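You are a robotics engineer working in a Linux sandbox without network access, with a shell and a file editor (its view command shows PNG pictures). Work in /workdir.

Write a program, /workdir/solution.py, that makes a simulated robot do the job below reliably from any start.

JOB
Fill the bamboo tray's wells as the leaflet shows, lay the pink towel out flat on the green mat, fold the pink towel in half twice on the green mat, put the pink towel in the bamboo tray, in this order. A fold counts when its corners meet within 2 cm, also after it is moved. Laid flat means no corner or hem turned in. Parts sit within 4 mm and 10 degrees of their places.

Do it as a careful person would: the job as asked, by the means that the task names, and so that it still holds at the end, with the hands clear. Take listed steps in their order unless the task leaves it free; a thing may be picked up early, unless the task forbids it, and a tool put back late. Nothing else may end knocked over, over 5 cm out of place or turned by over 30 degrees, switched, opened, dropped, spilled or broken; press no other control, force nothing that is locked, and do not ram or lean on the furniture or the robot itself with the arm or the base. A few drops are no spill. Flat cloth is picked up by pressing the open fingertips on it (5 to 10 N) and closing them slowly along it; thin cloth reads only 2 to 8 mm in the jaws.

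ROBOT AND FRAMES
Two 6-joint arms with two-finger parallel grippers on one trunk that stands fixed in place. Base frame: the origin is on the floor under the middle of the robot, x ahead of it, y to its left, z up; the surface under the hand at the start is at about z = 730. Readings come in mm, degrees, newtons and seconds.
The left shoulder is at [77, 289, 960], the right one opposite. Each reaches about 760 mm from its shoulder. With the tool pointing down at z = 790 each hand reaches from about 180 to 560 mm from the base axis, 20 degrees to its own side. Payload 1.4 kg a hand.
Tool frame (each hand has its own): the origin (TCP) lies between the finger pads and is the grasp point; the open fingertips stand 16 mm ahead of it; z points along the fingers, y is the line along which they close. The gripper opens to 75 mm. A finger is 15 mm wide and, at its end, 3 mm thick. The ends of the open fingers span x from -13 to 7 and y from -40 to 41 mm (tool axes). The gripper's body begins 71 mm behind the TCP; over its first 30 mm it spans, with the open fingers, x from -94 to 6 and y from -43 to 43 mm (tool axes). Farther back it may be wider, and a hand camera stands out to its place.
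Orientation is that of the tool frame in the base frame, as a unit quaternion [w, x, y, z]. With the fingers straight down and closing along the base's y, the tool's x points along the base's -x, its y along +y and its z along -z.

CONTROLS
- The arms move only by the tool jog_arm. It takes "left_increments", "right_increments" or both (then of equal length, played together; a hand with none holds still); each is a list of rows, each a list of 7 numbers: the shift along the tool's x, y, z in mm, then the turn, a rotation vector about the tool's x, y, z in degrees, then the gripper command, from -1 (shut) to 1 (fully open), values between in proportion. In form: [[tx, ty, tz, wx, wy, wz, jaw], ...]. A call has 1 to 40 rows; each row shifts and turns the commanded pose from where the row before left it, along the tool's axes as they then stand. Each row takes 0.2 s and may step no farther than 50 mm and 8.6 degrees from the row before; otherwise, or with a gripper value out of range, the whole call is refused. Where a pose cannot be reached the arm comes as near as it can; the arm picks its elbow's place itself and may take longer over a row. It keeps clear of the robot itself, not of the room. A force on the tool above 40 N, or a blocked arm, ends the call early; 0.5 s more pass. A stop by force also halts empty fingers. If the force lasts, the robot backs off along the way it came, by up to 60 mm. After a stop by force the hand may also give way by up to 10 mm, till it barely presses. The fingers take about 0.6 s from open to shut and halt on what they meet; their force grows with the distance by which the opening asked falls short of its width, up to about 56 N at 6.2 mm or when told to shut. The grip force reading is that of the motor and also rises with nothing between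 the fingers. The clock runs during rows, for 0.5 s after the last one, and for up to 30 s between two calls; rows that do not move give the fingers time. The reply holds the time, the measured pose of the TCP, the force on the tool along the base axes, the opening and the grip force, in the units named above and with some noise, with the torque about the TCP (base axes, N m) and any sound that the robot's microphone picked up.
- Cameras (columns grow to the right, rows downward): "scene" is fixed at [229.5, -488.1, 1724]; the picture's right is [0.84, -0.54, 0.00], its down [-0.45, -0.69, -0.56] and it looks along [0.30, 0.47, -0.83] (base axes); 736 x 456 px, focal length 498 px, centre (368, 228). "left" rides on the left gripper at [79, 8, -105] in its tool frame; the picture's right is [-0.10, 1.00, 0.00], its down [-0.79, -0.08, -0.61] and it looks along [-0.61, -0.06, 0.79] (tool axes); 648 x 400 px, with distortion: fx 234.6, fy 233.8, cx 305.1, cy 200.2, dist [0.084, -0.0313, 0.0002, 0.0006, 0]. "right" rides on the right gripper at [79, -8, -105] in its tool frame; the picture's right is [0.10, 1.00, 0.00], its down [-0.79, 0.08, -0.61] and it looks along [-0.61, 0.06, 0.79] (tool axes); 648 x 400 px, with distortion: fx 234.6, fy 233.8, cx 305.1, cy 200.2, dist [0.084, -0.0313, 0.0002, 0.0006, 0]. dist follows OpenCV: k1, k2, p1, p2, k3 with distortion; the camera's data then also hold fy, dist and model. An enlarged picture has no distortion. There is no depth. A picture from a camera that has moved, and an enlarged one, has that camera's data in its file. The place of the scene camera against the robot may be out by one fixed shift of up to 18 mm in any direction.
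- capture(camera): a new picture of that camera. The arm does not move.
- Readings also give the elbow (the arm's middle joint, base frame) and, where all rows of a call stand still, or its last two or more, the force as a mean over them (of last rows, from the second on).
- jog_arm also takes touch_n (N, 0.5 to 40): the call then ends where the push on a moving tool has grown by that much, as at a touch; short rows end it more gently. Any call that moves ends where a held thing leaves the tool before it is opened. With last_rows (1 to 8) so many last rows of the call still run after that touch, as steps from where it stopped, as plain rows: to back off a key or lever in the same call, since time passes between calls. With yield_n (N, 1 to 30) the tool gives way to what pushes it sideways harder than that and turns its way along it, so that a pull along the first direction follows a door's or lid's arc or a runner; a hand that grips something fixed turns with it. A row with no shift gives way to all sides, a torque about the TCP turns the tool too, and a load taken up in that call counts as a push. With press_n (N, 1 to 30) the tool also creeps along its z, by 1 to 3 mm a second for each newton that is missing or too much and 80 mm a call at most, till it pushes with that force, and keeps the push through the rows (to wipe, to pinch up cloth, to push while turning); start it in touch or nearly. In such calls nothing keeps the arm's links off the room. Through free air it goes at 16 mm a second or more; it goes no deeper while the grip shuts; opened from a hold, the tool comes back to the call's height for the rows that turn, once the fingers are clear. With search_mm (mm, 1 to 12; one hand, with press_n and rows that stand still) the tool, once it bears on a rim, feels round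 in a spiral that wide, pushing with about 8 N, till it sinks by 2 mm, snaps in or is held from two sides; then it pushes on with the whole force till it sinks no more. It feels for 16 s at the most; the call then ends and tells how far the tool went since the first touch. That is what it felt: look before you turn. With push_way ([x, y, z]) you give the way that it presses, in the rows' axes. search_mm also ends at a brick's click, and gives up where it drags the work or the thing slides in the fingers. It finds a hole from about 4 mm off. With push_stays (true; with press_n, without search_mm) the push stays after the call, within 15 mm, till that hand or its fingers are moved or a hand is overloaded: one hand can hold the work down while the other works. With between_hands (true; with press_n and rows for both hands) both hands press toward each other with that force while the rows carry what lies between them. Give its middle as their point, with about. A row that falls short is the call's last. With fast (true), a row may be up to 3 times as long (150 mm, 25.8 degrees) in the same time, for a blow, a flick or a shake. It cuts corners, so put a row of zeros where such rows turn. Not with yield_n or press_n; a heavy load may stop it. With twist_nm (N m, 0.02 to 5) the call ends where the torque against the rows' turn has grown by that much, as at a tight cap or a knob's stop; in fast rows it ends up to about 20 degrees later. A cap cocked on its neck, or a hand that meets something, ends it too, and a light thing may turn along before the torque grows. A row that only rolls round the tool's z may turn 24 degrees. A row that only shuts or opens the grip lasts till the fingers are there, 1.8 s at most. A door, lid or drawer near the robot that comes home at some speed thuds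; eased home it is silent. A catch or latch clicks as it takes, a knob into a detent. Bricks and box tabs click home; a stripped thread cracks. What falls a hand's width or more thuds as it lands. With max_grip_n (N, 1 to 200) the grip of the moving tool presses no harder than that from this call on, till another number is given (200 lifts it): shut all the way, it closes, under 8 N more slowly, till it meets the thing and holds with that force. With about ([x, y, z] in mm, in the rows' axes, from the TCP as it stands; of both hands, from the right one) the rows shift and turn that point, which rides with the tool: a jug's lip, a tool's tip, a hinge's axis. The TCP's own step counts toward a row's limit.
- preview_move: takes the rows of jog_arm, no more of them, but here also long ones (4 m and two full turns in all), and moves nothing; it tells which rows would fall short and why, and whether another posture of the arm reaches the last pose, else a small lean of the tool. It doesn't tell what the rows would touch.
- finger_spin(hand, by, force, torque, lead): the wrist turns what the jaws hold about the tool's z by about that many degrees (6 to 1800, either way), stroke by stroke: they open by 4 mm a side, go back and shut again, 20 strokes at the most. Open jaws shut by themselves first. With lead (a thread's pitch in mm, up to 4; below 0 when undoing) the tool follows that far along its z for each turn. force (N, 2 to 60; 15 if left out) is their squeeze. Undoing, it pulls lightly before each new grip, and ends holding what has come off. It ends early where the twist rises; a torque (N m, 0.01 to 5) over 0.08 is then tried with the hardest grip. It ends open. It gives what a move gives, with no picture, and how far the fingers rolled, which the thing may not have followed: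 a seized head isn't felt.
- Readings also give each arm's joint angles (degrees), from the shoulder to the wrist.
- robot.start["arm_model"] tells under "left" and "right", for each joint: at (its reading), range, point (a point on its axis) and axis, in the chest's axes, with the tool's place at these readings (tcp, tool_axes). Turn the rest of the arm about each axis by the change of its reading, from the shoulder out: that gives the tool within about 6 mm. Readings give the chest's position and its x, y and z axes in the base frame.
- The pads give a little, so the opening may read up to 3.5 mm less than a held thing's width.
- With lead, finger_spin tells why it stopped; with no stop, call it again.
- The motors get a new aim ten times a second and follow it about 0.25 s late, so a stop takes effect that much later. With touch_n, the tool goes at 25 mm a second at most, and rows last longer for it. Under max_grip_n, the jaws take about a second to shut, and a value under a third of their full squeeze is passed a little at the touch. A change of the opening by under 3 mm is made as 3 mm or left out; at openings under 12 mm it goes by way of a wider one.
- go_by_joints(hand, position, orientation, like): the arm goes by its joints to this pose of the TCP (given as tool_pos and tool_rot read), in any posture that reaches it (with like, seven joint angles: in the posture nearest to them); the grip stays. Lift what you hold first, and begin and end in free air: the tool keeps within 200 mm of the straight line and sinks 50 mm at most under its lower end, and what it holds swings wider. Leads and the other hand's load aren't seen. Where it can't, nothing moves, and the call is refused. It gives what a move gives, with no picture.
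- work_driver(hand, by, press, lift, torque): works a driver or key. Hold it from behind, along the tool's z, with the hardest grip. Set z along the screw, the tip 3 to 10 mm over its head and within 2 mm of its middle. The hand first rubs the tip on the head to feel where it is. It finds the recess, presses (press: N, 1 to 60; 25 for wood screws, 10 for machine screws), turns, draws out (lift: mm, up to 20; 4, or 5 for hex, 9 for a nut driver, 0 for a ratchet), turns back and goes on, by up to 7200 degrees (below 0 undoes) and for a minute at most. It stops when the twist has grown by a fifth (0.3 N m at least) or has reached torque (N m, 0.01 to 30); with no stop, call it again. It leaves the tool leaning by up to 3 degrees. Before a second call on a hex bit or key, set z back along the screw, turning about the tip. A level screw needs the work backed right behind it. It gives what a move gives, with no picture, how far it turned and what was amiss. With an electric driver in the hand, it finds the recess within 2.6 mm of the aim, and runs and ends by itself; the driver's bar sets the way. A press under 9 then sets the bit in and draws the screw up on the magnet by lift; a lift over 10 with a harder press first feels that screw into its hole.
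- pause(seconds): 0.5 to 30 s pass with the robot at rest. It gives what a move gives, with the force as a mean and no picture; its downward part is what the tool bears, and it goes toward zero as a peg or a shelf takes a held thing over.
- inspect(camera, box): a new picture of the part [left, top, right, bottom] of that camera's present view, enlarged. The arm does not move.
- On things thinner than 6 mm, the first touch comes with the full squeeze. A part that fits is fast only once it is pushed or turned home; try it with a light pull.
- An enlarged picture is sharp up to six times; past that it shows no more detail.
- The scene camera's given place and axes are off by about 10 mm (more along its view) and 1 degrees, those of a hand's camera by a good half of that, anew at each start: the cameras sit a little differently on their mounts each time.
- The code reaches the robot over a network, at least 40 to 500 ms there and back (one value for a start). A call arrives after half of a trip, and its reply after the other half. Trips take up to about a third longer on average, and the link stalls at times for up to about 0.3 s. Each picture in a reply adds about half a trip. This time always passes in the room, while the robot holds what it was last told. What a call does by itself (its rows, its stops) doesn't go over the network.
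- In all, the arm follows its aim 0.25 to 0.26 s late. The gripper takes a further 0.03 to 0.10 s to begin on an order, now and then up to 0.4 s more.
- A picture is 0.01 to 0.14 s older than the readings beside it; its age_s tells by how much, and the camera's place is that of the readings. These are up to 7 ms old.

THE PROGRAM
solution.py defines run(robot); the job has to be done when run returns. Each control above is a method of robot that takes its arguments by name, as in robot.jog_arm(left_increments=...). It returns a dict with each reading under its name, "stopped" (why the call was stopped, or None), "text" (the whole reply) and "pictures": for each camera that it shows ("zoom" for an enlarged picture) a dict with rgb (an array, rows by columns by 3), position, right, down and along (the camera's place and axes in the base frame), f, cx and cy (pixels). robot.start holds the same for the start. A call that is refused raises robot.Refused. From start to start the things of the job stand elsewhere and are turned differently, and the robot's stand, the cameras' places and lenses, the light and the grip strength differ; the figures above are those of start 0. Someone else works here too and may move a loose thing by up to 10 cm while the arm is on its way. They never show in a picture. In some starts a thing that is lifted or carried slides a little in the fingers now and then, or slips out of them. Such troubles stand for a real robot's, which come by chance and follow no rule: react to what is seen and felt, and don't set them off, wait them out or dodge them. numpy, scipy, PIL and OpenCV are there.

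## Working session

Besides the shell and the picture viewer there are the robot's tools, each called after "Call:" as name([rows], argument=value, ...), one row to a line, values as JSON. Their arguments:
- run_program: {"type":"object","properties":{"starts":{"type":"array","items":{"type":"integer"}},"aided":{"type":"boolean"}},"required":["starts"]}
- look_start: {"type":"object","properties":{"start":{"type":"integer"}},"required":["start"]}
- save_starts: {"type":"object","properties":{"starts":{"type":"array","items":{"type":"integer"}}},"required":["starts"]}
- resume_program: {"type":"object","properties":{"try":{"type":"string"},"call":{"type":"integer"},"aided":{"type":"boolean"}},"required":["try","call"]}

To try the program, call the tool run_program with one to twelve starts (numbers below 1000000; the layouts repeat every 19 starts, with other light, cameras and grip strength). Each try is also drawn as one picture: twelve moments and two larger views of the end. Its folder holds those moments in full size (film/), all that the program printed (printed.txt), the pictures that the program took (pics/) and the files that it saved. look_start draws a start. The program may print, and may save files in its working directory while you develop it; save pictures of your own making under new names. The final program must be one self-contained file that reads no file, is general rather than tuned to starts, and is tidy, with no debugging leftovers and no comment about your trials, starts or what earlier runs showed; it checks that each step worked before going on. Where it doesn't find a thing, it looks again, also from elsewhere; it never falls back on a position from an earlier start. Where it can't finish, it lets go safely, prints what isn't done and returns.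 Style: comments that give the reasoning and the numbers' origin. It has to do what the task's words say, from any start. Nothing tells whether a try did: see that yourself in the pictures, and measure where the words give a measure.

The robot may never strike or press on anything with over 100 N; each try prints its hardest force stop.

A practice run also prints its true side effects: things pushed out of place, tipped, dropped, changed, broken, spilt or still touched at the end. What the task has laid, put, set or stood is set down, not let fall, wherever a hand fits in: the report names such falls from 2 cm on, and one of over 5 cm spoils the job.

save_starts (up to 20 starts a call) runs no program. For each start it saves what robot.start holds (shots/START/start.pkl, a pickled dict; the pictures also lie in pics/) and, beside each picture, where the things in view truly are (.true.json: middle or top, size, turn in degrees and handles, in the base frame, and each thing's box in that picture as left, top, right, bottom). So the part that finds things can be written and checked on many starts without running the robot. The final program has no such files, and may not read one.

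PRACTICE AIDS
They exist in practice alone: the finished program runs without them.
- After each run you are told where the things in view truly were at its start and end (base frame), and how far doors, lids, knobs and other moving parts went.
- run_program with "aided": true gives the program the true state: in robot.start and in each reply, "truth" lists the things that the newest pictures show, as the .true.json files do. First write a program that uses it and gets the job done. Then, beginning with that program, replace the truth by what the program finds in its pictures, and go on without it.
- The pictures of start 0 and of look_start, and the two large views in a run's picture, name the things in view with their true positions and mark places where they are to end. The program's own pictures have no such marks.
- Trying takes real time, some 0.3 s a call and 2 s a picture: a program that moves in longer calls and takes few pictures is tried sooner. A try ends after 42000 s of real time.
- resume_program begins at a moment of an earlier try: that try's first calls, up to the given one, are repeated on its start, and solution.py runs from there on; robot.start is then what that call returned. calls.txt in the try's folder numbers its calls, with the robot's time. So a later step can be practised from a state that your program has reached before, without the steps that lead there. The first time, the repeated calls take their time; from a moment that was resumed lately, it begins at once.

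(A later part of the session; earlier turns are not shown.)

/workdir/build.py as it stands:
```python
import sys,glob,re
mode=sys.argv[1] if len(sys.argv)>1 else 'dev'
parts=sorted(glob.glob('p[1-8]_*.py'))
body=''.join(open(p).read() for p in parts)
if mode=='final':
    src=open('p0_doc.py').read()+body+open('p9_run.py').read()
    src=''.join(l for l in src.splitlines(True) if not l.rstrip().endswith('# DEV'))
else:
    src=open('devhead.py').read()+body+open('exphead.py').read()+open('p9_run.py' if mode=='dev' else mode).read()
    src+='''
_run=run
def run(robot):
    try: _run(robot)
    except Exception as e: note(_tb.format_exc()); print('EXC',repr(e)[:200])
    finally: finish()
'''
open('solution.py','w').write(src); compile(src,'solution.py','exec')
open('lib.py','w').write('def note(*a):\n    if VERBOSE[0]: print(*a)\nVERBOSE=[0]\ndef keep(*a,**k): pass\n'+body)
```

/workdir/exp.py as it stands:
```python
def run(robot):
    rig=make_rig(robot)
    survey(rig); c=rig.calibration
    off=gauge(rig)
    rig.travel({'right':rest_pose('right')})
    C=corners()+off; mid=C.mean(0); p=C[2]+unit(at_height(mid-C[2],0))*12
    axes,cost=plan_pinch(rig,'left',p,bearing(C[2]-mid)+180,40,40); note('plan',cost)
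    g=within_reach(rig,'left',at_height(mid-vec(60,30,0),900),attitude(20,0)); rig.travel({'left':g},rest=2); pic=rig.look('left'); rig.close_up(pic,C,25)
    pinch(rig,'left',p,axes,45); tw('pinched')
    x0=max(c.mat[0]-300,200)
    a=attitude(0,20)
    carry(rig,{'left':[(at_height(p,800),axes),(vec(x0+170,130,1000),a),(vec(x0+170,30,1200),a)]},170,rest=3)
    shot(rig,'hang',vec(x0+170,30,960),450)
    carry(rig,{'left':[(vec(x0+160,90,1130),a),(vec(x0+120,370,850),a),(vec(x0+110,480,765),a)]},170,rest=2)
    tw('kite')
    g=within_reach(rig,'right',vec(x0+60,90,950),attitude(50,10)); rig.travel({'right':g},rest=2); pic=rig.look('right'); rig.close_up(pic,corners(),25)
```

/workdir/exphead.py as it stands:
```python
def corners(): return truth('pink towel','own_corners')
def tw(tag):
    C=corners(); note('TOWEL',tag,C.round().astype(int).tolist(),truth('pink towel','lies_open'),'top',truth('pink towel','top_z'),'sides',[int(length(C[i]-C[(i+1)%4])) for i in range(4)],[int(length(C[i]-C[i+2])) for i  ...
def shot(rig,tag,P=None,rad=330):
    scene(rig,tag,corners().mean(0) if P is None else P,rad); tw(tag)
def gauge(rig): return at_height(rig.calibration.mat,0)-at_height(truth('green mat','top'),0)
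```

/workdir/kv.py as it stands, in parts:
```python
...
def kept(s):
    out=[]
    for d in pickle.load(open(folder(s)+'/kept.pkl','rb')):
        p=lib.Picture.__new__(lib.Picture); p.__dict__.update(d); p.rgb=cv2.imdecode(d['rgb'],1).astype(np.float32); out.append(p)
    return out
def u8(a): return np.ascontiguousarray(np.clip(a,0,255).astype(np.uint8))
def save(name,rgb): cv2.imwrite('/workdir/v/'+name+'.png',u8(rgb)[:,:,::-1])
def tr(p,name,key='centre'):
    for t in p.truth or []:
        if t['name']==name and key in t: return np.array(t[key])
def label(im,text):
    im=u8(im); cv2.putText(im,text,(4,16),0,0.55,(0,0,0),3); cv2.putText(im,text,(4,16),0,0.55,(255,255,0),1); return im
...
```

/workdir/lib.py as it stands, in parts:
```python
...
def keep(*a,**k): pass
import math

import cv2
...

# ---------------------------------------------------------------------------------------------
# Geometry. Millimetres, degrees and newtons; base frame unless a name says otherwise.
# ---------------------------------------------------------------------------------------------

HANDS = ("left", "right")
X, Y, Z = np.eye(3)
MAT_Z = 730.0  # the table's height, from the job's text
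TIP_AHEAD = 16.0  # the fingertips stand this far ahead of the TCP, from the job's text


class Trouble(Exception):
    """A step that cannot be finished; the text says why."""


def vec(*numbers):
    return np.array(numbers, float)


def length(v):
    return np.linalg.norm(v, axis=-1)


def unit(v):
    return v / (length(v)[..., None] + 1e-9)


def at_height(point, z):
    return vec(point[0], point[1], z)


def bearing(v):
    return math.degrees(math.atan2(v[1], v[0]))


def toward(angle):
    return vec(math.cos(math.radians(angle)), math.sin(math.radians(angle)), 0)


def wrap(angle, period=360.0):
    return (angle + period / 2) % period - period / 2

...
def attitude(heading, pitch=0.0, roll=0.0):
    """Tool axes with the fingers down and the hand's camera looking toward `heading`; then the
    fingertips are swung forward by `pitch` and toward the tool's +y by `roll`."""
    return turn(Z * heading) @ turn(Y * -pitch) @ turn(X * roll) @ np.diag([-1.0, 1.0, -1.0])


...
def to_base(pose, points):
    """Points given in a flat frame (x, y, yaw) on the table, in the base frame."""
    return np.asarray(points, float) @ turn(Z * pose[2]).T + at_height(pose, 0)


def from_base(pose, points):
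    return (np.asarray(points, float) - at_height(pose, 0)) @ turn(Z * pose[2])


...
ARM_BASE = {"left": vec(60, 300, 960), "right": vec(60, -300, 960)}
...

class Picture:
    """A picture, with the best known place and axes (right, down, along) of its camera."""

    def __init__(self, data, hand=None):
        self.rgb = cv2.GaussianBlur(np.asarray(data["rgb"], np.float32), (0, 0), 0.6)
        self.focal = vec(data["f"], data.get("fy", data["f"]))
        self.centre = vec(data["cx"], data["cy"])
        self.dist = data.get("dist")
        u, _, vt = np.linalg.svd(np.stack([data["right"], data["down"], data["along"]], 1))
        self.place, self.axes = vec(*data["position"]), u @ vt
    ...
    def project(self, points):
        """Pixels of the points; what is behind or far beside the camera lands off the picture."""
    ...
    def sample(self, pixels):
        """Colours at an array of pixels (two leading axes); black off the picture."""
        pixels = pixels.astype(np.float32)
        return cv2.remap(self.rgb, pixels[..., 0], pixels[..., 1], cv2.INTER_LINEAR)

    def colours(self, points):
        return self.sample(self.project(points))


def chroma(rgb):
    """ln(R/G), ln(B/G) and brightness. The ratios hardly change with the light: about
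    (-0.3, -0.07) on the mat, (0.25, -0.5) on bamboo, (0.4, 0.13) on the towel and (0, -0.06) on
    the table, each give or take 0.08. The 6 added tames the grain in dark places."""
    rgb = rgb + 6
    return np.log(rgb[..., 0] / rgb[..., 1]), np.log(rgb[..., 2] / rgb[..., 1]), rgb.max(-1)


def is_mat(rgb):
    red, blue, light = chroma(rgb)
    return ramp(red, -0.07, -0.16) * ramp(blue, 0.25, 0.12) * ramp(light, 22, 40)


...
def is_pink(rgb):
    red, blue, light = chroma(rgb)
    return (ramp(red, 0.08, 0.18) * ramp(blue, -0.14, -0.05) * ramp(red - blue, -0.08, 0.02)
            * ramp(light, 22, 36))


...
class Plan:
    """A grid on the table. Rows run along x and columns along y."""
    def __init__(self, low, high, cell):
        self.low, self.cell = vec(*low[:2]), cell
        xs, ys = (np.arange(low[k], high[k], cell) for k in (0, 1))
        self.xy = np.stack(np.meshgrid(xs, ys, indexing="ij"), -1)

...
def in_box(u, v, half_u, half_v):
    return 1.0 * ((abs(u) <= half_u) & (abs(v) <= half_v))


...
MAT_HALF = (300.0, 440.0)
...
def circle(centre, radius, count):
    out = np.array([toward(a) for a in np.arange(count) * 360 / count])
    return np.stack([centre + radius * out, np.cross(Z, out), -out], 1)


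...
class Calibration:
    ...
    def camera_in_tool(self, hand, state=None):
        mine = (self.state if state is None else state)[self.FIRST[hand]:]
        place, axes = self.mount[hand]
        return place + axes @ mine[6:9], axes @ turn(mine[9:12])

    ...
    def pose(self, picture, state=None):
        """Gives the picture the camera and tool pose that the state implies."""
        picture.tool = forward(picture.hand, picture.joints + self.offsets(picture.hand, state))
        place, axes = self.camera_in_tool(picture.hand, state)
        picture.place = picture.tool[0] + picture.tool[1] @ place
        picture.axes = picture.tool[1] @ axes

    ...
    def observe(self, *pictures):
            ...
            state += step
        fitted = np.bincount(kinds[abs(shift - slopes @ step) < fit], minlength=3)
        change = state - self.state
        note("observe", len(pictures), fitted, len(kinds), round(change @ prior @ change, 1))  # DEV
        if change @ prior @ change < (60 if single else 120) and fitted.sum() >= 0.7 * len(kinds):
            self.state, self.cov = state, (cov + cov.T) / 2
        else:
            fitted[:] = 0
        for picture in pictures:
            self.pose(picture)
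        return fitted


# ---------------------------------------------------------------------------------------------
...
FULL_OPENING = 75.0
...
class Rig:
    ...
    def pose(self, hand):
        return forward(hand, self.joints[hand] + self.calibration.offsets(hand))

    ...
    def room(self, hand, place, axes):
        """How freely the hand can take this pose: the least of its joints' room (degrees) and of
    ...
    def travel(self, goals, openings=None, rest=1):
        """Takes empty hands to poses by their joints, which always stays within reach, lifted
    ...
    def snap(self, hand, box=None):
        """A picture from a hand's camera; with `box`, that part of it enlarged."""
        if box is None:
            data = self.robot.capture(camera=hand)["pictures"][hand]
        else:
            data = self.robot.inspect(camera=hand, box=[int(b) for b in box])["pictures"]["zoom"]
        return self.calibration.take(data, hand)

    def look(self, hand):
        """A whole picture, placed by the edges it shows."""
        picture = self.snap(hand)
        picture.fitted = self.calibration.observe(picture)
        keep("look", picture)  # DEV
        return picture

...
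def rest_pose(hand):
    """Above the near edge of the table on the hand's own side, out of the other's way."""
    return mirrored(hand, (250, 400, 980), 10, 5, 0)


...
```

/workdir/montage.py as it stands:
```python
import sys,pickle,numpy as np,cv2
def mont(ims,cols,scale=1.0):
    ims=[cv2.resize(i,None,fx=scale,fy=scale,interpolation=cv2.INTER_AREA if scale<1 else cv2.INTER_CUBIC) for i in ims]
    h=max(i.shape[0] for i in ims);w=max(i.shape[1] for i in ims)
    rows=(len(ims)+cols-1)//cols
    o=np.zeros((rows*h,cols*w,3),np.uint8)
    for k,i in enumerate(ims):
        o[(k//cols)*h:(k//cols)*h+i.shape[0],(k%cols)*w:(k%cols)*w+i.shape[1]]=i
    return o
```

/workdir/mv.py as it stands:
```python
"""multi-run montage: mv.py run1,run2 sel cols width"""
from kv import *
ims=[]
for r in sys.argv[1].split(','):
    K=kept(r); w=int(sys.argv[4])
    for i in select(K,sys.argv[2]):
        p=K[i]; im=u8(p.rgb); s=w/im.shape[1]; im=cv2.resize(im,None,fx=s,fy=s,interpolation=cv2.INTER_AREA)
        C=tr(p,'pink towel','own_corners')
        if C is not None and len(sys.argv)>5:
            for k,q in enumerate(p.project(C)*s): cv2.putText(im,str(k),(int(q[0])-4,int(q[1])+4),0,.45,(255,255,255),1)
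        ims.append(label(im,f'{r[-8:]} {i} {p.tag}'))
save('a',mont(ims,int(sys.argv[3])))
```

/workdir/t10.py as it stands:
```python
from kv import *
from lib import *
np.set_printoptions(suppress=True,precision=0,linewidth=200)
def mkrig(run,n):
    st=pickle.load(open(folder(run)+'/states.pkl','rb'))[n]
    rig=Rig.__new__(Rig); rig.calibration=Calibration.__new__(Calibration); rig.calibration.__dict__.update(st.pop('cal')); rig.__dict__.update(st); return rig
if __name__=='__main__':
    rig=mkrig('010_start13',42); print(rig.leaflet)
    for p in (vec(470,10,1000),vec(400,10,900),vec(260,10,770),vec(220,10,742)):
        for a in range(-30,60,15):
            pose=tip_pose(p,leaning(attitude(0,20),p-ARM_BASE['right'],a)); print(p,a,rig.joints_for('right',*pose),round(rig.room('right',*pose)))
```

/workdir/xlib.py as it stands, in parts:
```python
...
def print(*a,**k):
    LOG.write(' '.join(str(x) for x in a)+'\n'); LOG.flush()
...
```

Call:
run_program(starts=[15,12,9,16,2,0], aided=true)

```text
start 15: the program ran to its end; ended at 51 s after 35 calls; force stops 0; side effects: mani towel is still touched; picture: runs/011_start15/film.png
truly, at the start (base frame, mm): base coat bottle middle [435.0, -405.0, 772.0], turned -90.0 degrees; colour coat bottle middle [370.0, -355.0, 772.0], turned -90.0 degrees; gloss coat bottle middle [305.0, -305.0, 772.0], turned -90.0 degrees; nail oil bottle middle [440.0, -305.0, 772.0], turned -90.0 degrees; sanding block middle [300.0, -403.0, 772.0], turned -90.0 degrees; pink towel middle [484.0, 207.0, 755.0], its own corners [[554.0, 289.0, 733.0], [438.0, 221.0, 733.0], [368.0, 155.0, 733.0], [628.0, 228.0, 733.0]], 26% lying open; green mat top [510.0, -35.0, 730.0], turned 90.0 degrees; bamboo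 tray top [373.0, -355.0, 735.0], turned -90.0 degrees; bamboo tray middle [400.0, -355.0, 743.0], turned -90.0 degrees; swatch stick middle [474.0, -568.0, 748.0], turned 89.0 degrees; swatch stick middle [508.0, -568.0, 748.0], turned 90.0 degrees
truly, at the end (base frame, mm): base coat bottle middle [435.0, -405.0, 772.0], turned -90.0 degrees; colour coat bottle middle [370.0, -355.0, 772.0], turned -90.0 degrees; gloss coat bottle middle [305.0, -305.0, 772.0], turned -90.0 degrees; nail oil bottle middle [440.0, -305.0, 772.0], turned -90.0 degrees; sanding block middle [300.0, -403.0, 772.0], turned -90.0 degrees; pink towel middle [396.0, 234.0, 742.0], its own corners [[407.0, 10.0, 737.0], [328.0, 265.0, 733.0], [332.0, 466.0, 760.0], [415.0, 85.0, 746.0]], 44% lying open; green mat top [510.0, -35.0, 730.0], turned 90.0 degrees; bamboo tray top [373.0, -355.0, 735.0], turned -90.0 degrees

start 12: the program ran to its end; ended at 51 s after 35 calls; force stops 0; side effects: none; picture: runs/011_start12/film.png
truly, at the start (base frame, mm): base coat bottle middle [448.0, -383.0, 772.0], turned -88.0 degrees; colour coat bottle middle [381.0, -336.0, 772.0], turned -88.0 degrees; gloss coat bottle middle [314.0, -289.0, 772.0], turned -88.0 degrees; nail oil bottle middle [449.0, -283.0, 772.0], turned -88.0 degrees; sanding block middle [313.0, -387.0, 772.0], turned -88.0 degrees; pink towel middle [432.0, 149.0, 752.0], its own corners [[501.0, 236.0, 733.0], [386.0, 165.0, 733.0], [324.0, 108.0, 734.0], [585.0, 154.0, 733.0]], 28% lying open; green mat top [510.0, -35.0, 730.0], turned 90.0 degrees; bamboo tray top [385.0, -336.0, 735.0], turned -88.0 degrees; bamboo tray middle [411.0, -335.0, 743.0], turned -88.0 degrees; swatch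 stick middle [474.0, -568.0, 748.0], turned 89.0 degrees; leaflet middle [742.0, -97.0, 863.0], turned -78.0 degrees; swatch stick middle [508.0, -568.0, 748.0], turned 90.0 degrees
truly, at the end (base frame, mm): base coat bottle middle [448.0, -383.0, 772.0], turned -88.0 degrees; colour coat bottle middle [381.0, -336.0, 772.0], turned -88.0 degrees; gloss coat bottle middle [314.0, -289.0, 772.0], turned -88.0 degrees; nail oil bottle middle [449.0, -283.0, 772.0], turned -88.0 degrees; sanding block middle [313.0, -387.0, 772.0], turned -88.0 degrees; pink towel middle [432.0, 149.0, 752.0], its own corners [[501.0, 236.0, 733.0], [386.0, 165.0, 733.0], [317.0, 112.0, 736.0], [585.0, 154.0, 733.0]], 29% lying open; green mat top [510.0, -35.0, 730.0], turned 90.0 degrees; bamboo tray top [385.0, -336.0, 735.0], turned -88.0 degrees

start 9: the program ran to its end; ended at 52 s after 34 calls; force stops 0; side effects: mani towel is still touched; picture: runs/011_start9/film.png
truly, at the start (base frame, mm): base coat bottle middle [435.0, -355.0, 772.0], turned -90.0 degrees; colour coat bottle middle [370.0, -305.0, 772.0], turned -90.0 degrees; gloss coat bottle middle [305.0, -255.0, 772.0], turned -90.0 degrees; nail oil bottle middle [440.0, -255.0, 772.0], turned -90.0 degrees; sanding block middle [300.0, -353.0, 772.0], turned -90.0 degrees; pink towel middle [430.0, 200.0, 755.0], its own corners [[479.0, 296.0, 733.0], [383.0, 202.0, 733.0], [327.0, 128.0, 733.0], [563.0, 257.0, 733.0]], 27% lying open; green mat top [510.0, 15.0, 730.0], turned 90.0 degrees; bamboo tray top [373.0, -305.0, 735.0], turned -90.0 degrees; swatch stick middle [474.0, -518.0, 748.0], turned 89.0 degrees; swatch stick middle [508.0, -518.0, 748.0], turned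 90.0 degrees; bamboo tray middle [400.0, -305.0, 743.0], turned -90.0 degrees; swatch stick middle [541.0, -518.0, 748.0], turned 91.0 degrees; stick rest middle [560.0, -520.0, 737.0], turned -90.0 degrees; swatch stick middle [579.0, -518.0, 748.0], turned 89.0 degrees; swatch stick middle [613.0, -518.0, 748.0], turned 90.0 degrees; fan stand middle [525.0, -735.0, 762.0], turned -90.0 degrees
truly, at the end (base frame, mm): base coat bottle middle [435.0, -355.0, 772.0], turned -90.0 degrees; colour coat bottle middle [370.0, -305.0, 772.0], turned -90.0 degrees; gloss coat bottle middle [305.0, -255.0, 772.0], turned -90.0 degrees; nail oil bottle middle [440.0, -255.0, 772.0], turned -90.0 degrees; sanding block middle [300.0, -353.0, 772.0], turned -90.0 degrees; pink towel middle [389.0, 255.0, 744.0], its own corners [[430.0, 46.0, 733.0], [317.0, 279.0, 740.0], [332.0, 469.0, 757.0], [475.0, 106.0, 740.0]], 39% lying open; green mat top [510.0, 15.0, 730.0], turned 90.0 degrees; bamboo tray top [373.0, -305.0, 735.0], turned -90.0 degrees

start 16: the program ran to its end; ended at 49 s after 34 calls; force stops 0; side effects: none; picture: runs/011_start16/film.png
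truly, at the start (base frame, mm): base coat bottle middle [435.0, -255.0, 772.0], turned -90.0 degrees; colour coat bottle middle [370.0, -205.0, 772.0], turned -90.0 degrees; gloss coat bottle middle [305.0, -155.0, 772.0], turned -90.0 degrees; nail oil bottle middle [440.0, -155.0, 772.0], turned -90.0 degrees; sanding block middle [300.0, -253.0, 772.0], turned -90.0 degrees; pink towel middle [381.0, 297.0, 754.0], its own corners [[428.0, 390.0, 733.0], [327.0, 299.0, 733.0], [277.0, 234.0, 733.0], [517.0, 355.0, 736.0]], 26% lying open; green mat top [510.0, 115.0, 730.0], turned 90.0 degrees; bamboo tray top [373.0, -205.0, 735.0], turned -90.0 degrees; swatch stick middle [474.0, -418.0, 748.0], turned 89.0 degrees; swatch stick middle [508.0, -418.0, 748.0], turned 90.0 degrees; swatch stick middle [541.0, -418.0, 748.0], turned 91.0 degrees; bamboo tray middle [400.0, -205.0, 743.0], turned -90.0 degrees; stick rest middle [560.0, -420.0, 737.0], turned -90.0 degrees; swatch stick middle [579.0, -418.0, 748.0], turned 89.0 degrees; fan stand middle [525.0, -635.0, 762.0], turned -90.0 degrees; leaflet middle [719.0, 132.0, 863.0], turned -87.0 degrees
truly, at the end (base frame, mm): base coat bottle middle [435.0, -255.0, 772.0], turned -90.0 degrees; colour coat bottle middle [370.0, -205.0, 772.0], turned -90.0 degrees; gloss coat bottle middle [305.0, -155.0, 772.0], turned -90.0 degrees; nail oil bottle middle [440.0, -155.0, 772.0], turned -90.0 degrees; sanding block middle [300.0, -253.0, 772.0], turned -90.0 degrees; pink towel middle [382.0, 289.0, 751.0], its own corners [[428.0, 390.0, 733.0], [327.0, 298.0, 732.0], [313.0, 127.0, 746.0], [518.0, 351.0, 733.0]], 32% lying open; green mat top [510.0, 115.0, 730.0], turned 90.0 degrees; bamboo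 tray top [373.0, -205.0, 735.0], turned -90.0 degrees; bamboo tray middle [400.0, -205.0, 743.0], turned -90.0 degrees

start 2: the program ran to its end; ended at 56 s after 34 calls; force stops 0; side effects: none; picture: runs/011_start2/film.png
truly, at the start (base frame, mm): base coat bottle middle [435.0, -405.0, 772.0], turned -90.0 degrees; colour coat bottle middle [370.0, -355.0, 772.0], turned -90.0 degrees; gloss coat bottle middle [305.0, -305.0, 772.0], turned -90.0 degrees; nail oil bottle middle [440.0, -305.0, 772.0], turned -90.0 degrees; sanding block middle [300.0, -403.0, 772.0], turned -90.0 degrees; pink towel middle [510.0, 143.0, 754.0], its own corners [[581.0, 228.0, 733.0], [466.0, 157.0, 733.0], [403.0, 98.0, 735.0], [661.0, 161.0, 738.0]], 28% lying open; green mat top [510.0, -35.0, 730.0], turned 90.0 degrees; bamboo tray top [373.0, -355.0, 735.0], turned -90.0 degrees; swatch stick middle [474.0, -568.0, 748.0], turned 89.0 degrees; bamboo tray middle [400.0, -355.0, 743.0], turned -90.0 degrees; swatch stick middle [508.0, -568.0, 748.0], turned 90.0 degrees; swatch stick middle [541.0, -568.0, 748.0], turned 91.0 degrees; stick rest middle [560.0, -570.0, 737.0], turned -90.0 degrees; swatch stick middle [579.0, -568.0, 748.0], turned 89.0 degrees
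truly, at the end (base frame, mm): base coat bottle middle [435.0, -405.0, 772.0], turned -90.0 degrees; colour coat bottle middle [370.0, -355.0, 772.0], turned -90.0 degrees; gloss coat bottle middle [305.0, -305.0, 772.0], turned -90.0 degrees; nail oil bottle middle [440.0, -305.0, 772.0], turned -90.0 degrees; sanding block middle [300.0, -403.0, 772.0], turned -90.0 degrees; pink towel middle [510.0, 144.0, 753.0], its own corners [[581.0, 228.0, 733.0], [466.0, 157.0, 733.0], [400.0, 101.0, 736.0], [661.0, 161.0, 738.0]], 28% lying open; green mat top [510.0, -35.0, 730.0], turned 90.0 degrees; bamboo tray top [373.0, -355.0, 735.0], turned -90.0 degrees

start 0: the program ran to its end; ended at 66 s after 34 calls; force stops 0; side effects: mani towel is still touched; picture: runs/011_start0/film.png
truly, at the start (base frame, mm): base coat bottle middle [485.0, -305.0, 772.0], turned -90.0 degrees; colour coat bottle middle [420.0, -255.0, 772.0], turned -90.0 degrees; gloss coat bottle middle [355.0, -205.0, 772.0], turned -90.0 degrees; nail oil bottle middle [490.0, -205.0, 772.0], turned -90.0 degrees; sanding block middle [350.0, -303.0, 772.0], turned -90.0 degrees; pink towel middle [453.0, 241.0, 753.0], its own corners [[498.0, 336.0, 733.0], [398.0, 247.0, 733.0], [350.0, 171.0, 733.0], [616.0, 284.0, 733.0]], 30% lying open; green mat top [560.0, 65.0, 730.0], turned 90.0 degrees; bamboo tray top [424.0, -255.0, 735.0], turned -90.0 degrees; swatch stick middle [524.0, -468.0, 748.0], turned 89.0 degrees; swatch stick middle [558.0, -468.0, 748.0], turned 90.0 degrees; bamboo tray middle [450.0, -255.0, 743.0], turned -90.0 degrees; swatch stick middle [592.0, -468.0, 748.0], turned 91.0 degrees
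truly, at the end (base frame, mm): base coat bottle middle [485.0, -305.0, 772.0], turned -90.0 degrees; colour coat bottle middle [420.0, -255.0, 772.0], turned -90.0 degrees; gloss coat bottle middle [355.0, -205.0, 772.0], turned -90.0 degrees; nail oil bottle middle [490.0, -205.0, 772.0], turned -90.0 degrees; sanding block middle [350.0, -303.0, 772.0], turned -90.0 degrees; pink towel middle [425.0, 225.0, 742.0], its own corners [[440.0, 62.0, 733.0], [503.0, 248.0, 750.0], [373.0, 467.0, 766.0], [410.0, 158.0, 733.0]], 50% lying open; green mat top [560.0, 65.0, 730.0], turned 90.0 degrees; bamboo tray top [424.0, -255.0, 735.0], turned -90.0 degrees; bamboo tray middle [450.0, -255.0, 743.0], turned -90.0 degrees
```

```bash
cd /workdir; for s in 15 12 9 16 2 0; do ./lg 011_start$s 'TOWEL|pinched|touch \[|Error|Trouble|real'; done; python mv.py 011_start15,011_start12,011_start9,011_start16,011_start2,011_start0 close,hang 6 310 c
```

```text
#28 29s touch [0.3 2.4 9. ]
#29 36s pinched [1.7 0.2 6.9] 3.1
#29 36s TOWEL pinched [[554, 289, 733], [438, 221, 733], [370, 155, 733], [628, 228, 733]] 0.25 top 802.0 sides [134, 94, 268, 95] [227, 190]
#31 41s TOWEL hang [[389, 8, 733], [343, 48, 930], [364, 39, 1182], [360, -49, 819]] 0.11 top 1193.0 sides [206, 253, 373, 107] [450, 148]
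#32 46s TOWEL kite [[407, 10, 737], [328, 265, 733], [331, 466, 760], [415, 85, 746]] 0.44 top 773.0 sides [266, 202, 390, 75] [462, 200]
#35 51s real time 145.4
#28 29s touch [ 4.8 -1.  12.5]
#29 36s pinched [ 6.1 -2.7 10.7] 0.5
#29 36s TOWEL pinched [[501, 236, 733], [386, 165, 733], [323, 105, 732], [585, 154, 733]] 0.28 top 796.0 sides [135, 87, 266, 117] [221, 199]
#31 41s TOWEL hang [[501, 236, 733], [386, 165, 733], [317, 112, 736], [585, 154, 733]] 0.29 top 796.0 sides [135, 87, 271, 117] [221, 199]
#32 46s TOWEL kite [[501, 236, 733], [386, 165, 733], [317, 112, 736], [585, 154, 733]] 0.29 top 796.0 sides [135, 87, 271, 117] [221, 199]
#35 51s real time 101.1
#27 30s touch [1.2 2.1 8.2]
#28 37s pinched [3.  1.3 7.2] 3.4
#28 37s TOWEL pinched [[479, 296, 733], [383, 202, 733], [331, 128, 733], [563, 257, 733]] 0.26 top 805.0 sides [134, 90, 265, 92] [223, 188]
#30 42s TOWEL hang [[434, 37, 733], [371, -4, 949], [374, 42, 1192], [478, -2, 845]] 0.12 top 1208.0 sides [228, 247, 364, 126] [462, 149]
#31 47s TOWEL kite [[430, 46, 733], [317, 278, 740], [331, 468, 757], [475, 105, 740]] 0.39 top 767.0 sides [258, 191, 390, 74] [434, 234]
#34 52s real time 156.4
#27 28s touch [0.4 3.8 9.4]
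#28 35s pinched [0.7 3.6 7.8] 3.0
#28 35s TOWEL pinched [[428, 390, 733], [327, 299, 733], [285, 239, 733], [517, 355, 736]] 0.26 top 802.0 sides [135, 73, 259, 95] [207, 198]
#30 38s TOWEL hang [[428, 390, 733], [327, 298, 732], [313, 127, 746], [518, 351, 733]] 0.32 top 801.0 sides [136, 172, 303, 98] [287, 198]
#31 44s TOWEL kite [[428, 390, 733], [327, 298, 732], [313, 127, 746], [518, 351, 733]] 0.32 top 801.0 sides [136, 172, 303, 98] [287, 198]
#34 48s real time 103.1
#27 34s touch [ 3.7  1.1 12. ]
#28 41s pinched [ 7.3 -2.8 10. ] 0.3
#28 41s TOWEL pinched [[581, 228, 733], [466, 157, 733], [406, 96, 731], [661, 161, 738]] 0.28 top 796.0 sides [135, 85, 263, 104] [219, 195]
#30 45s TOWEL hang [[581, 228, 733], [466, 157, 733], [400, 101, 736], [661, 161, 738]] 0.28 top 796.0 sides [135, 86, 267, 104] [221, 195]
#31 51s TOWEL kite [[581, 228, 733], [466, 157, 733], [400, 101, 736], [661, 161, 738]] 0.28 top 796.0 sides [135, 86, 267, 104] [221, 195]
#34 56s real time 103.7
#27 41s touch [-1.2  2.4  7.8]
#28 48s pinched [ 3.3 -2.6  6. ] 2.3
#28 48s TOWEL pinched [[498, 336, 733], [398, 247, 733], [354, 169, 741], [616, 284, 733]] 0.3 top 801.0 sides [133, 89, 286, 128] [220, 221]
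#30 53s TOWEL hang [[437, 59, 733], [507, 70, 961], [424, 38, 1192], [406, 56, 801]] 0.11 top 1196.0 sides [238, 247, 391, 74] [459, 189]
#31 59s TOWEL kite [[439, 62, 733], [503, 248, 750], [373, 466, 766], [410, 158, 733]] 0.5 top 770.0 sides [197, 254, 311, 100] [410, 130]
#34 64s real time 160.5
```

View /workdir/v/a.png

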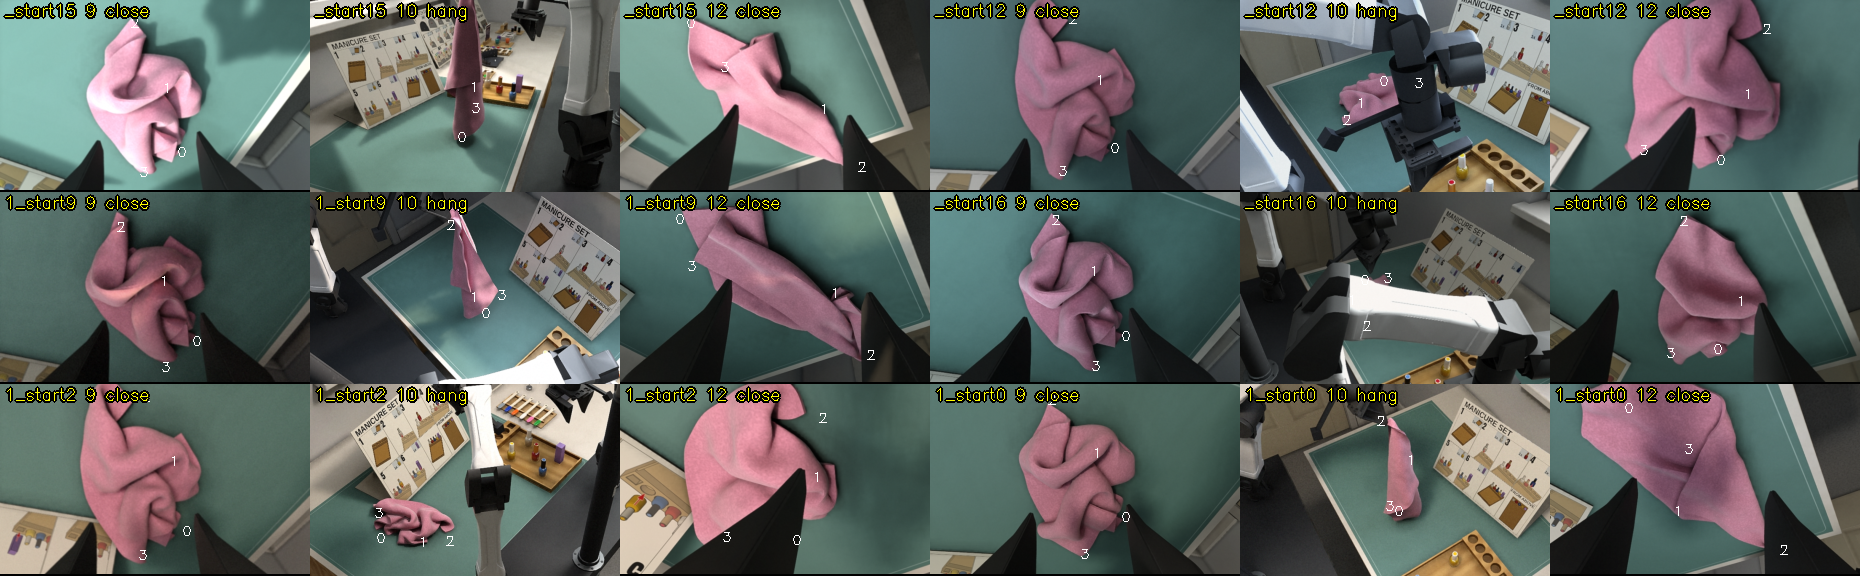

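```bash
cd /workdir
cat > t11.py <<'EOF'
from kv import *
from lib import *
from t10 import mkrig
ims=[]
for r in ('011_start15','011_start9','011_start0','011_start16'):
    K=kept(r); rig=mkrig(r,25)
    for hand in HANDS:
        P=[p for p in K if p.tag=='survey' and p.hand==hand]
        m=np.max([p.rgb.max(-1) for p in P],0); im=u8(np.dstack([m]*3)*1.3); p=P[0]; rig.calibration.pose(p)
        for s in (-1,1):
            F=np.array([(7,39*s,17),(7,36*s,17),(7,43*s,17),(-13,43*s,17),(7,35*s,-71),(-94,35*s,-71),(7,72*s,-60),(-40,80*s,-60)])
            q=p.project(p.tool[0]+F@p.tool[1].T)
            cv2.polylines(im,[cv2.convexHull(np.int32(q))],True,(255,0,0))
        F=np.array([(x,y,z) for x in(-94,12) for y in(-62,62) for z in(-62,-100)])
        cv2.polylines(im,[cv2.convexHull(np.int32(p.project(p.tool[0]+F@p.tool[1].T)))],True,(0,255,0))
        ims.append(im)
save('a',mont(ims,4,0.72))
EOF
python t11.py
```

```text
(no output)
```

View /workdir/v/a.png

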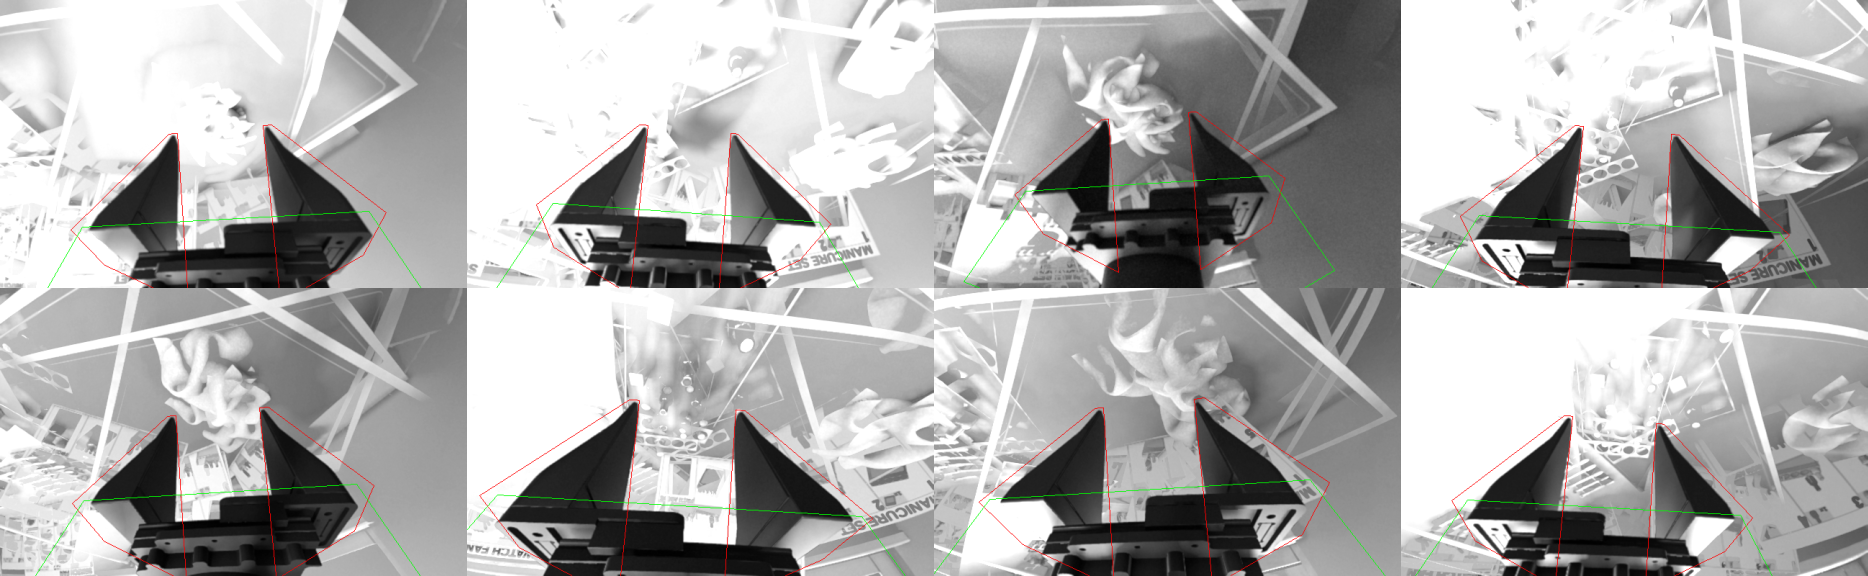

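```bash
cd /workdir; cat > t12.py <<'EOF'
from kv import *
from lib import *
ims=[]
for r,i in (('011_start15',8),('011_start15',11),('011_start9',8),('011_start0',11),('007_start28',0),('007_start28',5)):
    p=kept(r)[i]; red,blue,light=chroma(p.rgb)
    ims+= [u8(p.rgb),u8(np.dstack([is_pink(p.rgb)*255,is_mat(p.rgb)*255,(p.rgb[...,0]>248)*255]))]
    if i==8: s=p.rgb[(p.rgb[...,0]>250)&(red>0.01)]; print(r,len(s),np.percentile(s,[50,90,99],axis=0) if len(s) else '')
save('a',mont(ims,4,0.72))
EOF
python t12.py
```

```text
011_start15 6434 [[255. 201. 224.]
 [255. 234. 252.]
 [255. 250. 255.]]
011_start9 76 [[253. 170. 171.]
 [255. 173. 176.]
 [255. 176. 178.]]
```

View /workdir/v/a.png

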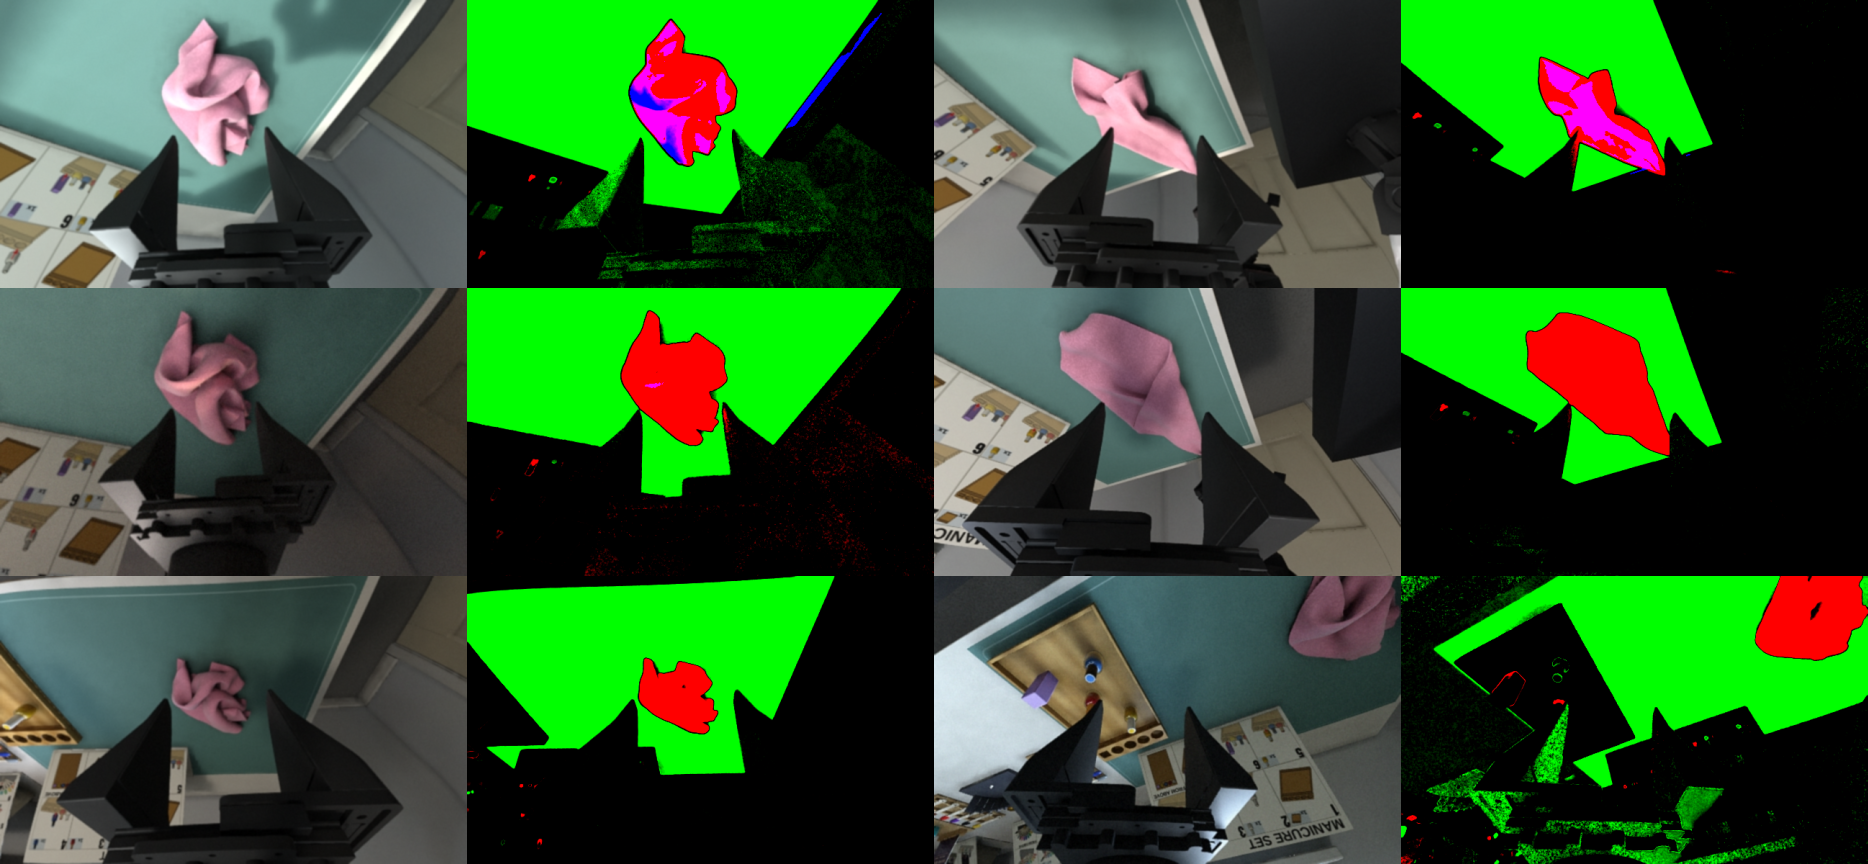

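```bash
cd /workdir; python - <<'EOF'
s=open('p2_see.py').read()
s=s.replace('''    def colours(self, points):
        return self.sample(self.project(points))
''','''    def colours(self, points):
        return self.sample(self.project(points))

    def hand_mask(self, opening):
        """The pixels that the hand's own fingers and body may cover at this opening."""
        mask = np.zeros(self.rgb.shape[:2], np.uint8)
        finger = FINGER_HULL + Y * opening / 2
        for hull in (finger, finger * (1, -1, 1), BODY_HULL):
            pixels = self.project(self.tool[0] + hull @ self.tool[1].T)
            cv2.fillConvexPoly(mask, cv2.convexHull(np.int32(pixels.round())), 1)
        return mask > 0
''')
s=s.replace('''class Picture:
''','''# Hulls in tool axes that hold a shut finger and the gripper's body as its own camera sees them.
FINGER_HULL = np.array([(8, -2, 18), (8, 6, 18), (-13, 6, 18), (8, -3, -71), (-94, -3, -71),
                        (8, 35, -60), (-40, 43, -60)], float)
BODY_HULL = np.array([(x, y, z) for x in (-94, 12) for y in (-62, 62) for z in (-62, -100)], float)


class Picture:
''',1)
s=s.replace('''        self.low, self.cell = vec(*low[:2]), cell
''','''        self.low, self.cell = vec(*low[:2]), cell
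''')
open('p2_see.py','w').write(s)
s=open('p3_move.py').read()
s=s.replace('''        """A whole picture, placed by the edges it shows."""
        picture = self.snap(hand)
''','''        """A whole picture with the hand itself blacked out, placed by the edges it shows."""
        picture = self.snap(hand)
        picture.rgb[picture.hand_mask(self.width[hand])] = 0
''')
s=s.replace('''        for picture in pictures:
            calibration.pose(picture)
        if not uncalibrated and''','''        for picture in pictures:
            calibration.pose(picture)
            if picture.hand not in uncalibrated:
                picture.rgb[picture.hand_mask(FULL_OPENING)] = 0
        if not uncalibrated and''')
s+='''

def other(hand):
    return HANDS[hand == "left"]


def look_over(rig, points, earlier=(), hands=HANDS):
    """Takes an empty hand to where its camera sees the most of the points, as steeply as it can
    and from another side than the earlier pictures did, and gives the picture."""
    middle, options = points.mean(0), []
    for hand in hands:
        radial = bearing(middle - ARM_BASE[hand])
        mount, mount_axes = rig.calibration.camera_in_tool(hand)
        for swing, back, height in itertools.product((0, -35, 35, -70, 70), (30, 110, 190, 270),
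                                                     (380, 310)):
            eye = at_height(middle, MAT_Z + height) - back * toward(radial + swing)
            # The picture is clear of the fingers from the tool's axis to 38 degrees ahead of it.
            axes = attitude(radial + swing, math.degrees(math.atan2(back, height)) - 19)
            pose = eye - axes @ mount, axes
            if rig.room(hand, *pose) < 3:
                continue
            local = (points - eye) @ axes @ mount_axes
            across, down = local[:, 0] / local[:, 2], local[:, 1] / local[:, 2]
            seen = (abs(across) < 1.1) & (down > -0.76) & (down < np.where(abs(across) < 0.2, 0.3, 0))
            fresh = min([length(eye - picture.place) for picture in earlier] + [220]) / 220
            options.append((seen.mean() + 0.6 * fresh - back / 1000 - abs(swing) / 700
                            - length(pose[0] - rig.pose(hand)[0]) / 4000, hand, pose))
    if not options:
        raise Trouble("no camera can be brought over the place to be looked at")
    _, hand, pose = max(options, key=lambda option: option[0])
    rig.travel({hand: pose, other(hand): rest_pose(other(hand))}, {hand: FULL_OPENING}, rest=2)
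    return rig.look(hand)
'''
open('p3_move.py','w').write(s)
s=open('p1_base.py').read()
s=s.replace('import math\n','import itertools\nimport math\n',1)
open('p1_base.py','w').write(s)

s=open('p5_towel.py').read()
s='''

# ---------------------------------------------------------------------------------------------
# Seeing the towel
# ---------------------------------------------------------------------------------------------

TOWEL_LONG, TOWEL_SHORT = 400.0, 250.0  # measured on the towel lying flat
CLOTH_Z = 735.0  # the top of one layer


class Cloth:
    """The towel's footprint: what some picture shows pink and none shows green, so that several
    views carve away what a heap's height adds to each."""

    def __init__(self, pictures, mat, z=CLOTH_Z):
        plan = Plan(mat[:2] - (350, 490), mat[:2] + (350, 490), 2)
        points = plan.points(z)
        u, v, _ = from_base(mat, points).transpose(2, 0, 1)
        on_mat = in_box(u, v, MAT_HALF[0] - 15, MAT_HALF[1] - 15) > 0
        pink, green, glare, seen = np.zeros((4, *u.shape), bool)
        for picture in pictures:
            view = picture.colours(points)
            pink |= is_pink(view) > 0.3
            green |= is_mat(view) > 0.6
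            glare |= (view[..., 0] > 246) & (view[..., 2] >= view[..., 1]) & on_mat
            seen |= view.max(-1) > 8
        mask = ndimage.binary_opening((pink | glare) & ~green, np.ones((3, 3)))
        labels, count = ndimage.label(mask)
        self.area, self.whole, self.tips = 0.0, False, []
        if not count:
            return
        mask = labels == 1 + np.argmax(ndimage.sum(pink, labels, range(1, count + 1)))
        mask = ndimage.binary_fill_holes(ndimage.binary_closing(mask, np.ones((3, 3))))
        around = ndimage.binary_dilation(mask, iterations=3) & ~mask
        contour = max(cv2.findContours(np.uint8(mask), cv2.RETR_EXTERNAL, cv2.CHAIN_APPROX_NONE)[0],
                      key=len)[:, 0]
        self.area = mask.sum() * plan.cell**2
        self.whole = (around & ~seen).sum() < 12
        self.plan, self.mask, self.points = plan, mask, points[mask]
        self.outline = evenly(points[contour[:, 1], contour[:, 0]], 2.0)
        self.tips = self._find_tips()

    def covers(self, points):
        cells = np.round((np.asarray(points)[..., :2] - self.plan.low) / self.plan.cell).astype(int)
        return self.mask[tuple(np.moveaxis(np.clip(cells, 0, np.array(self.mask.shape) - 1), -1, 0))]

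    def _find_tips(self):
        """Where the outline comes to a point: the place, the way into the cloth and the angle
        between the outline's two sides, taken over 30 mm."""
        line = self.outline
        before, after = (unit(np.roll(line, k, 0) - line) for k in (15, -15))
        inward = unit(before + after)
        angle = np.degrees(np.arccos(np.clip((before * after).sum(1), -1, 1)))
        angle[~self.covers(line + 8 * inward)] = 180
        sharpest = (angle == ndimage.minimum_filter1d(angle, 21, mode="wrap")) & (angle < 140)
        return [Tip(line[k], inward[k], angle[k]) for k in np.flatnonzero(sharpest)]


Tip = collections.namedtuple("Tip", "point inward angle")


def evenly(line, step):
    """A closed line, smoothed a little and with its points `step` apart."""
    line = ndimage.gaussian_filter1d(line, 1.0, axis=0, mode="wrap")
    line = np.vstack([line, line[:1]])
    along = np.r_[0, np.cumsum(length(np.diff(line, axis=0)))]
    return np.stack([np.interp(np.arange(0, along[-1], step), along, k) for k in line.T], 1)


def see_towel(rig, expected, views=2):
    """Looks at the towel where it is expected, from at least so many sides and until all of its
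    outline has been seen. If it is not there, the whole mat is searched."""
    mat, pictures = rig.calibration.mat, []
    quarters = [to_base(mat, [(u - 60, v + dv, MAT_Z) for u in (-200, 0, 150) for dv in (-150, 150)])
                for v in (250, -250, 0)]
    for _ in range(6):
        pictures.append(look_over(rig, expected, pictures))
        cloth = Cloth(pictures, rig.calibration.mat)
        if cloth.area > 0.08 * TOWEL_LONG * TOWEL_SHORT:
            expected = cloth.outline[::15]
            if cloth.whole and len(pictures) >= views:
                keep("cloth", pictures[-1], outline=cloth.outline, tips=[tuple(t) for t in cloth.tips], area=cloth.area)  # DEV
                return cloth
        elif quarters:
            expected = quarters.pop(0)
    raise Trouble("the towel cannot be seen whole")
'''+s
open('p5_towel.py','w').write(s)
s=open('p1_base.py').read()
s=s.replace('import itertools\n','import collections\nimport itertools\n',1)
open('p1_base.py','w').write(s)
EOF
python build.py exp.py
cat > t13.py <<'EOF'
from kv import *
from lib import *
import time
ims=[]
for s in (15,12,9,16,2,0):
    K=kept(f'011_start{s}'); P=[p for p in K if p.tag=='survey']+[K[8]]
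    for p in P: p.rgb[p.hand_mask(75)]=0
    t=time.time(); c=Cloth([P[0],P[2],P[6],P[8]],K[8].state[36:39]); print(s,c.area,c.whole,time.time()-t)
    mid=c.outline.mean(0); pl=Plan(mid[:2]-190,mid[:2]+190,1); im=u8(pl.view(P[8],735))
    px=lambda q:np.int32((q[...,:2]-pl.low)[...,::-1])
    cv2.polylines(im,[px(c.outline)],True,(255,255,0))
    for t in c.tips: cv2.line(im,px(t.point),px(t.point+20*t.inward),(0,0,255),2); 
    C=tr(K[8],'pink towel','own_corners')+at_height(K[8].state[36:39],0)-at_height(tr(K[8],'green mat','top'),0)
    for q in C: cv2.circle(im,px(q),3,(255,0,0),-1)
    im=u8(im[::-1,::-1])
    for t in c.tips: cv2.putText(im,str(int(t.angle)),380-px(t.point),0,.5,(255,255,255))
    ims.append(im)
save('a',mont(ims,3,1.2))
EOF
python t13.py
```

```text
15 30556 True 0.14705586433410645
12 33860 True 0.14434218406677246
9 31340 True 0.12935256958007812
16 29820 True 0.14525151252746582
2 40120 True 0.1267988681793213
0 35448 True 0.12704062461853027
```

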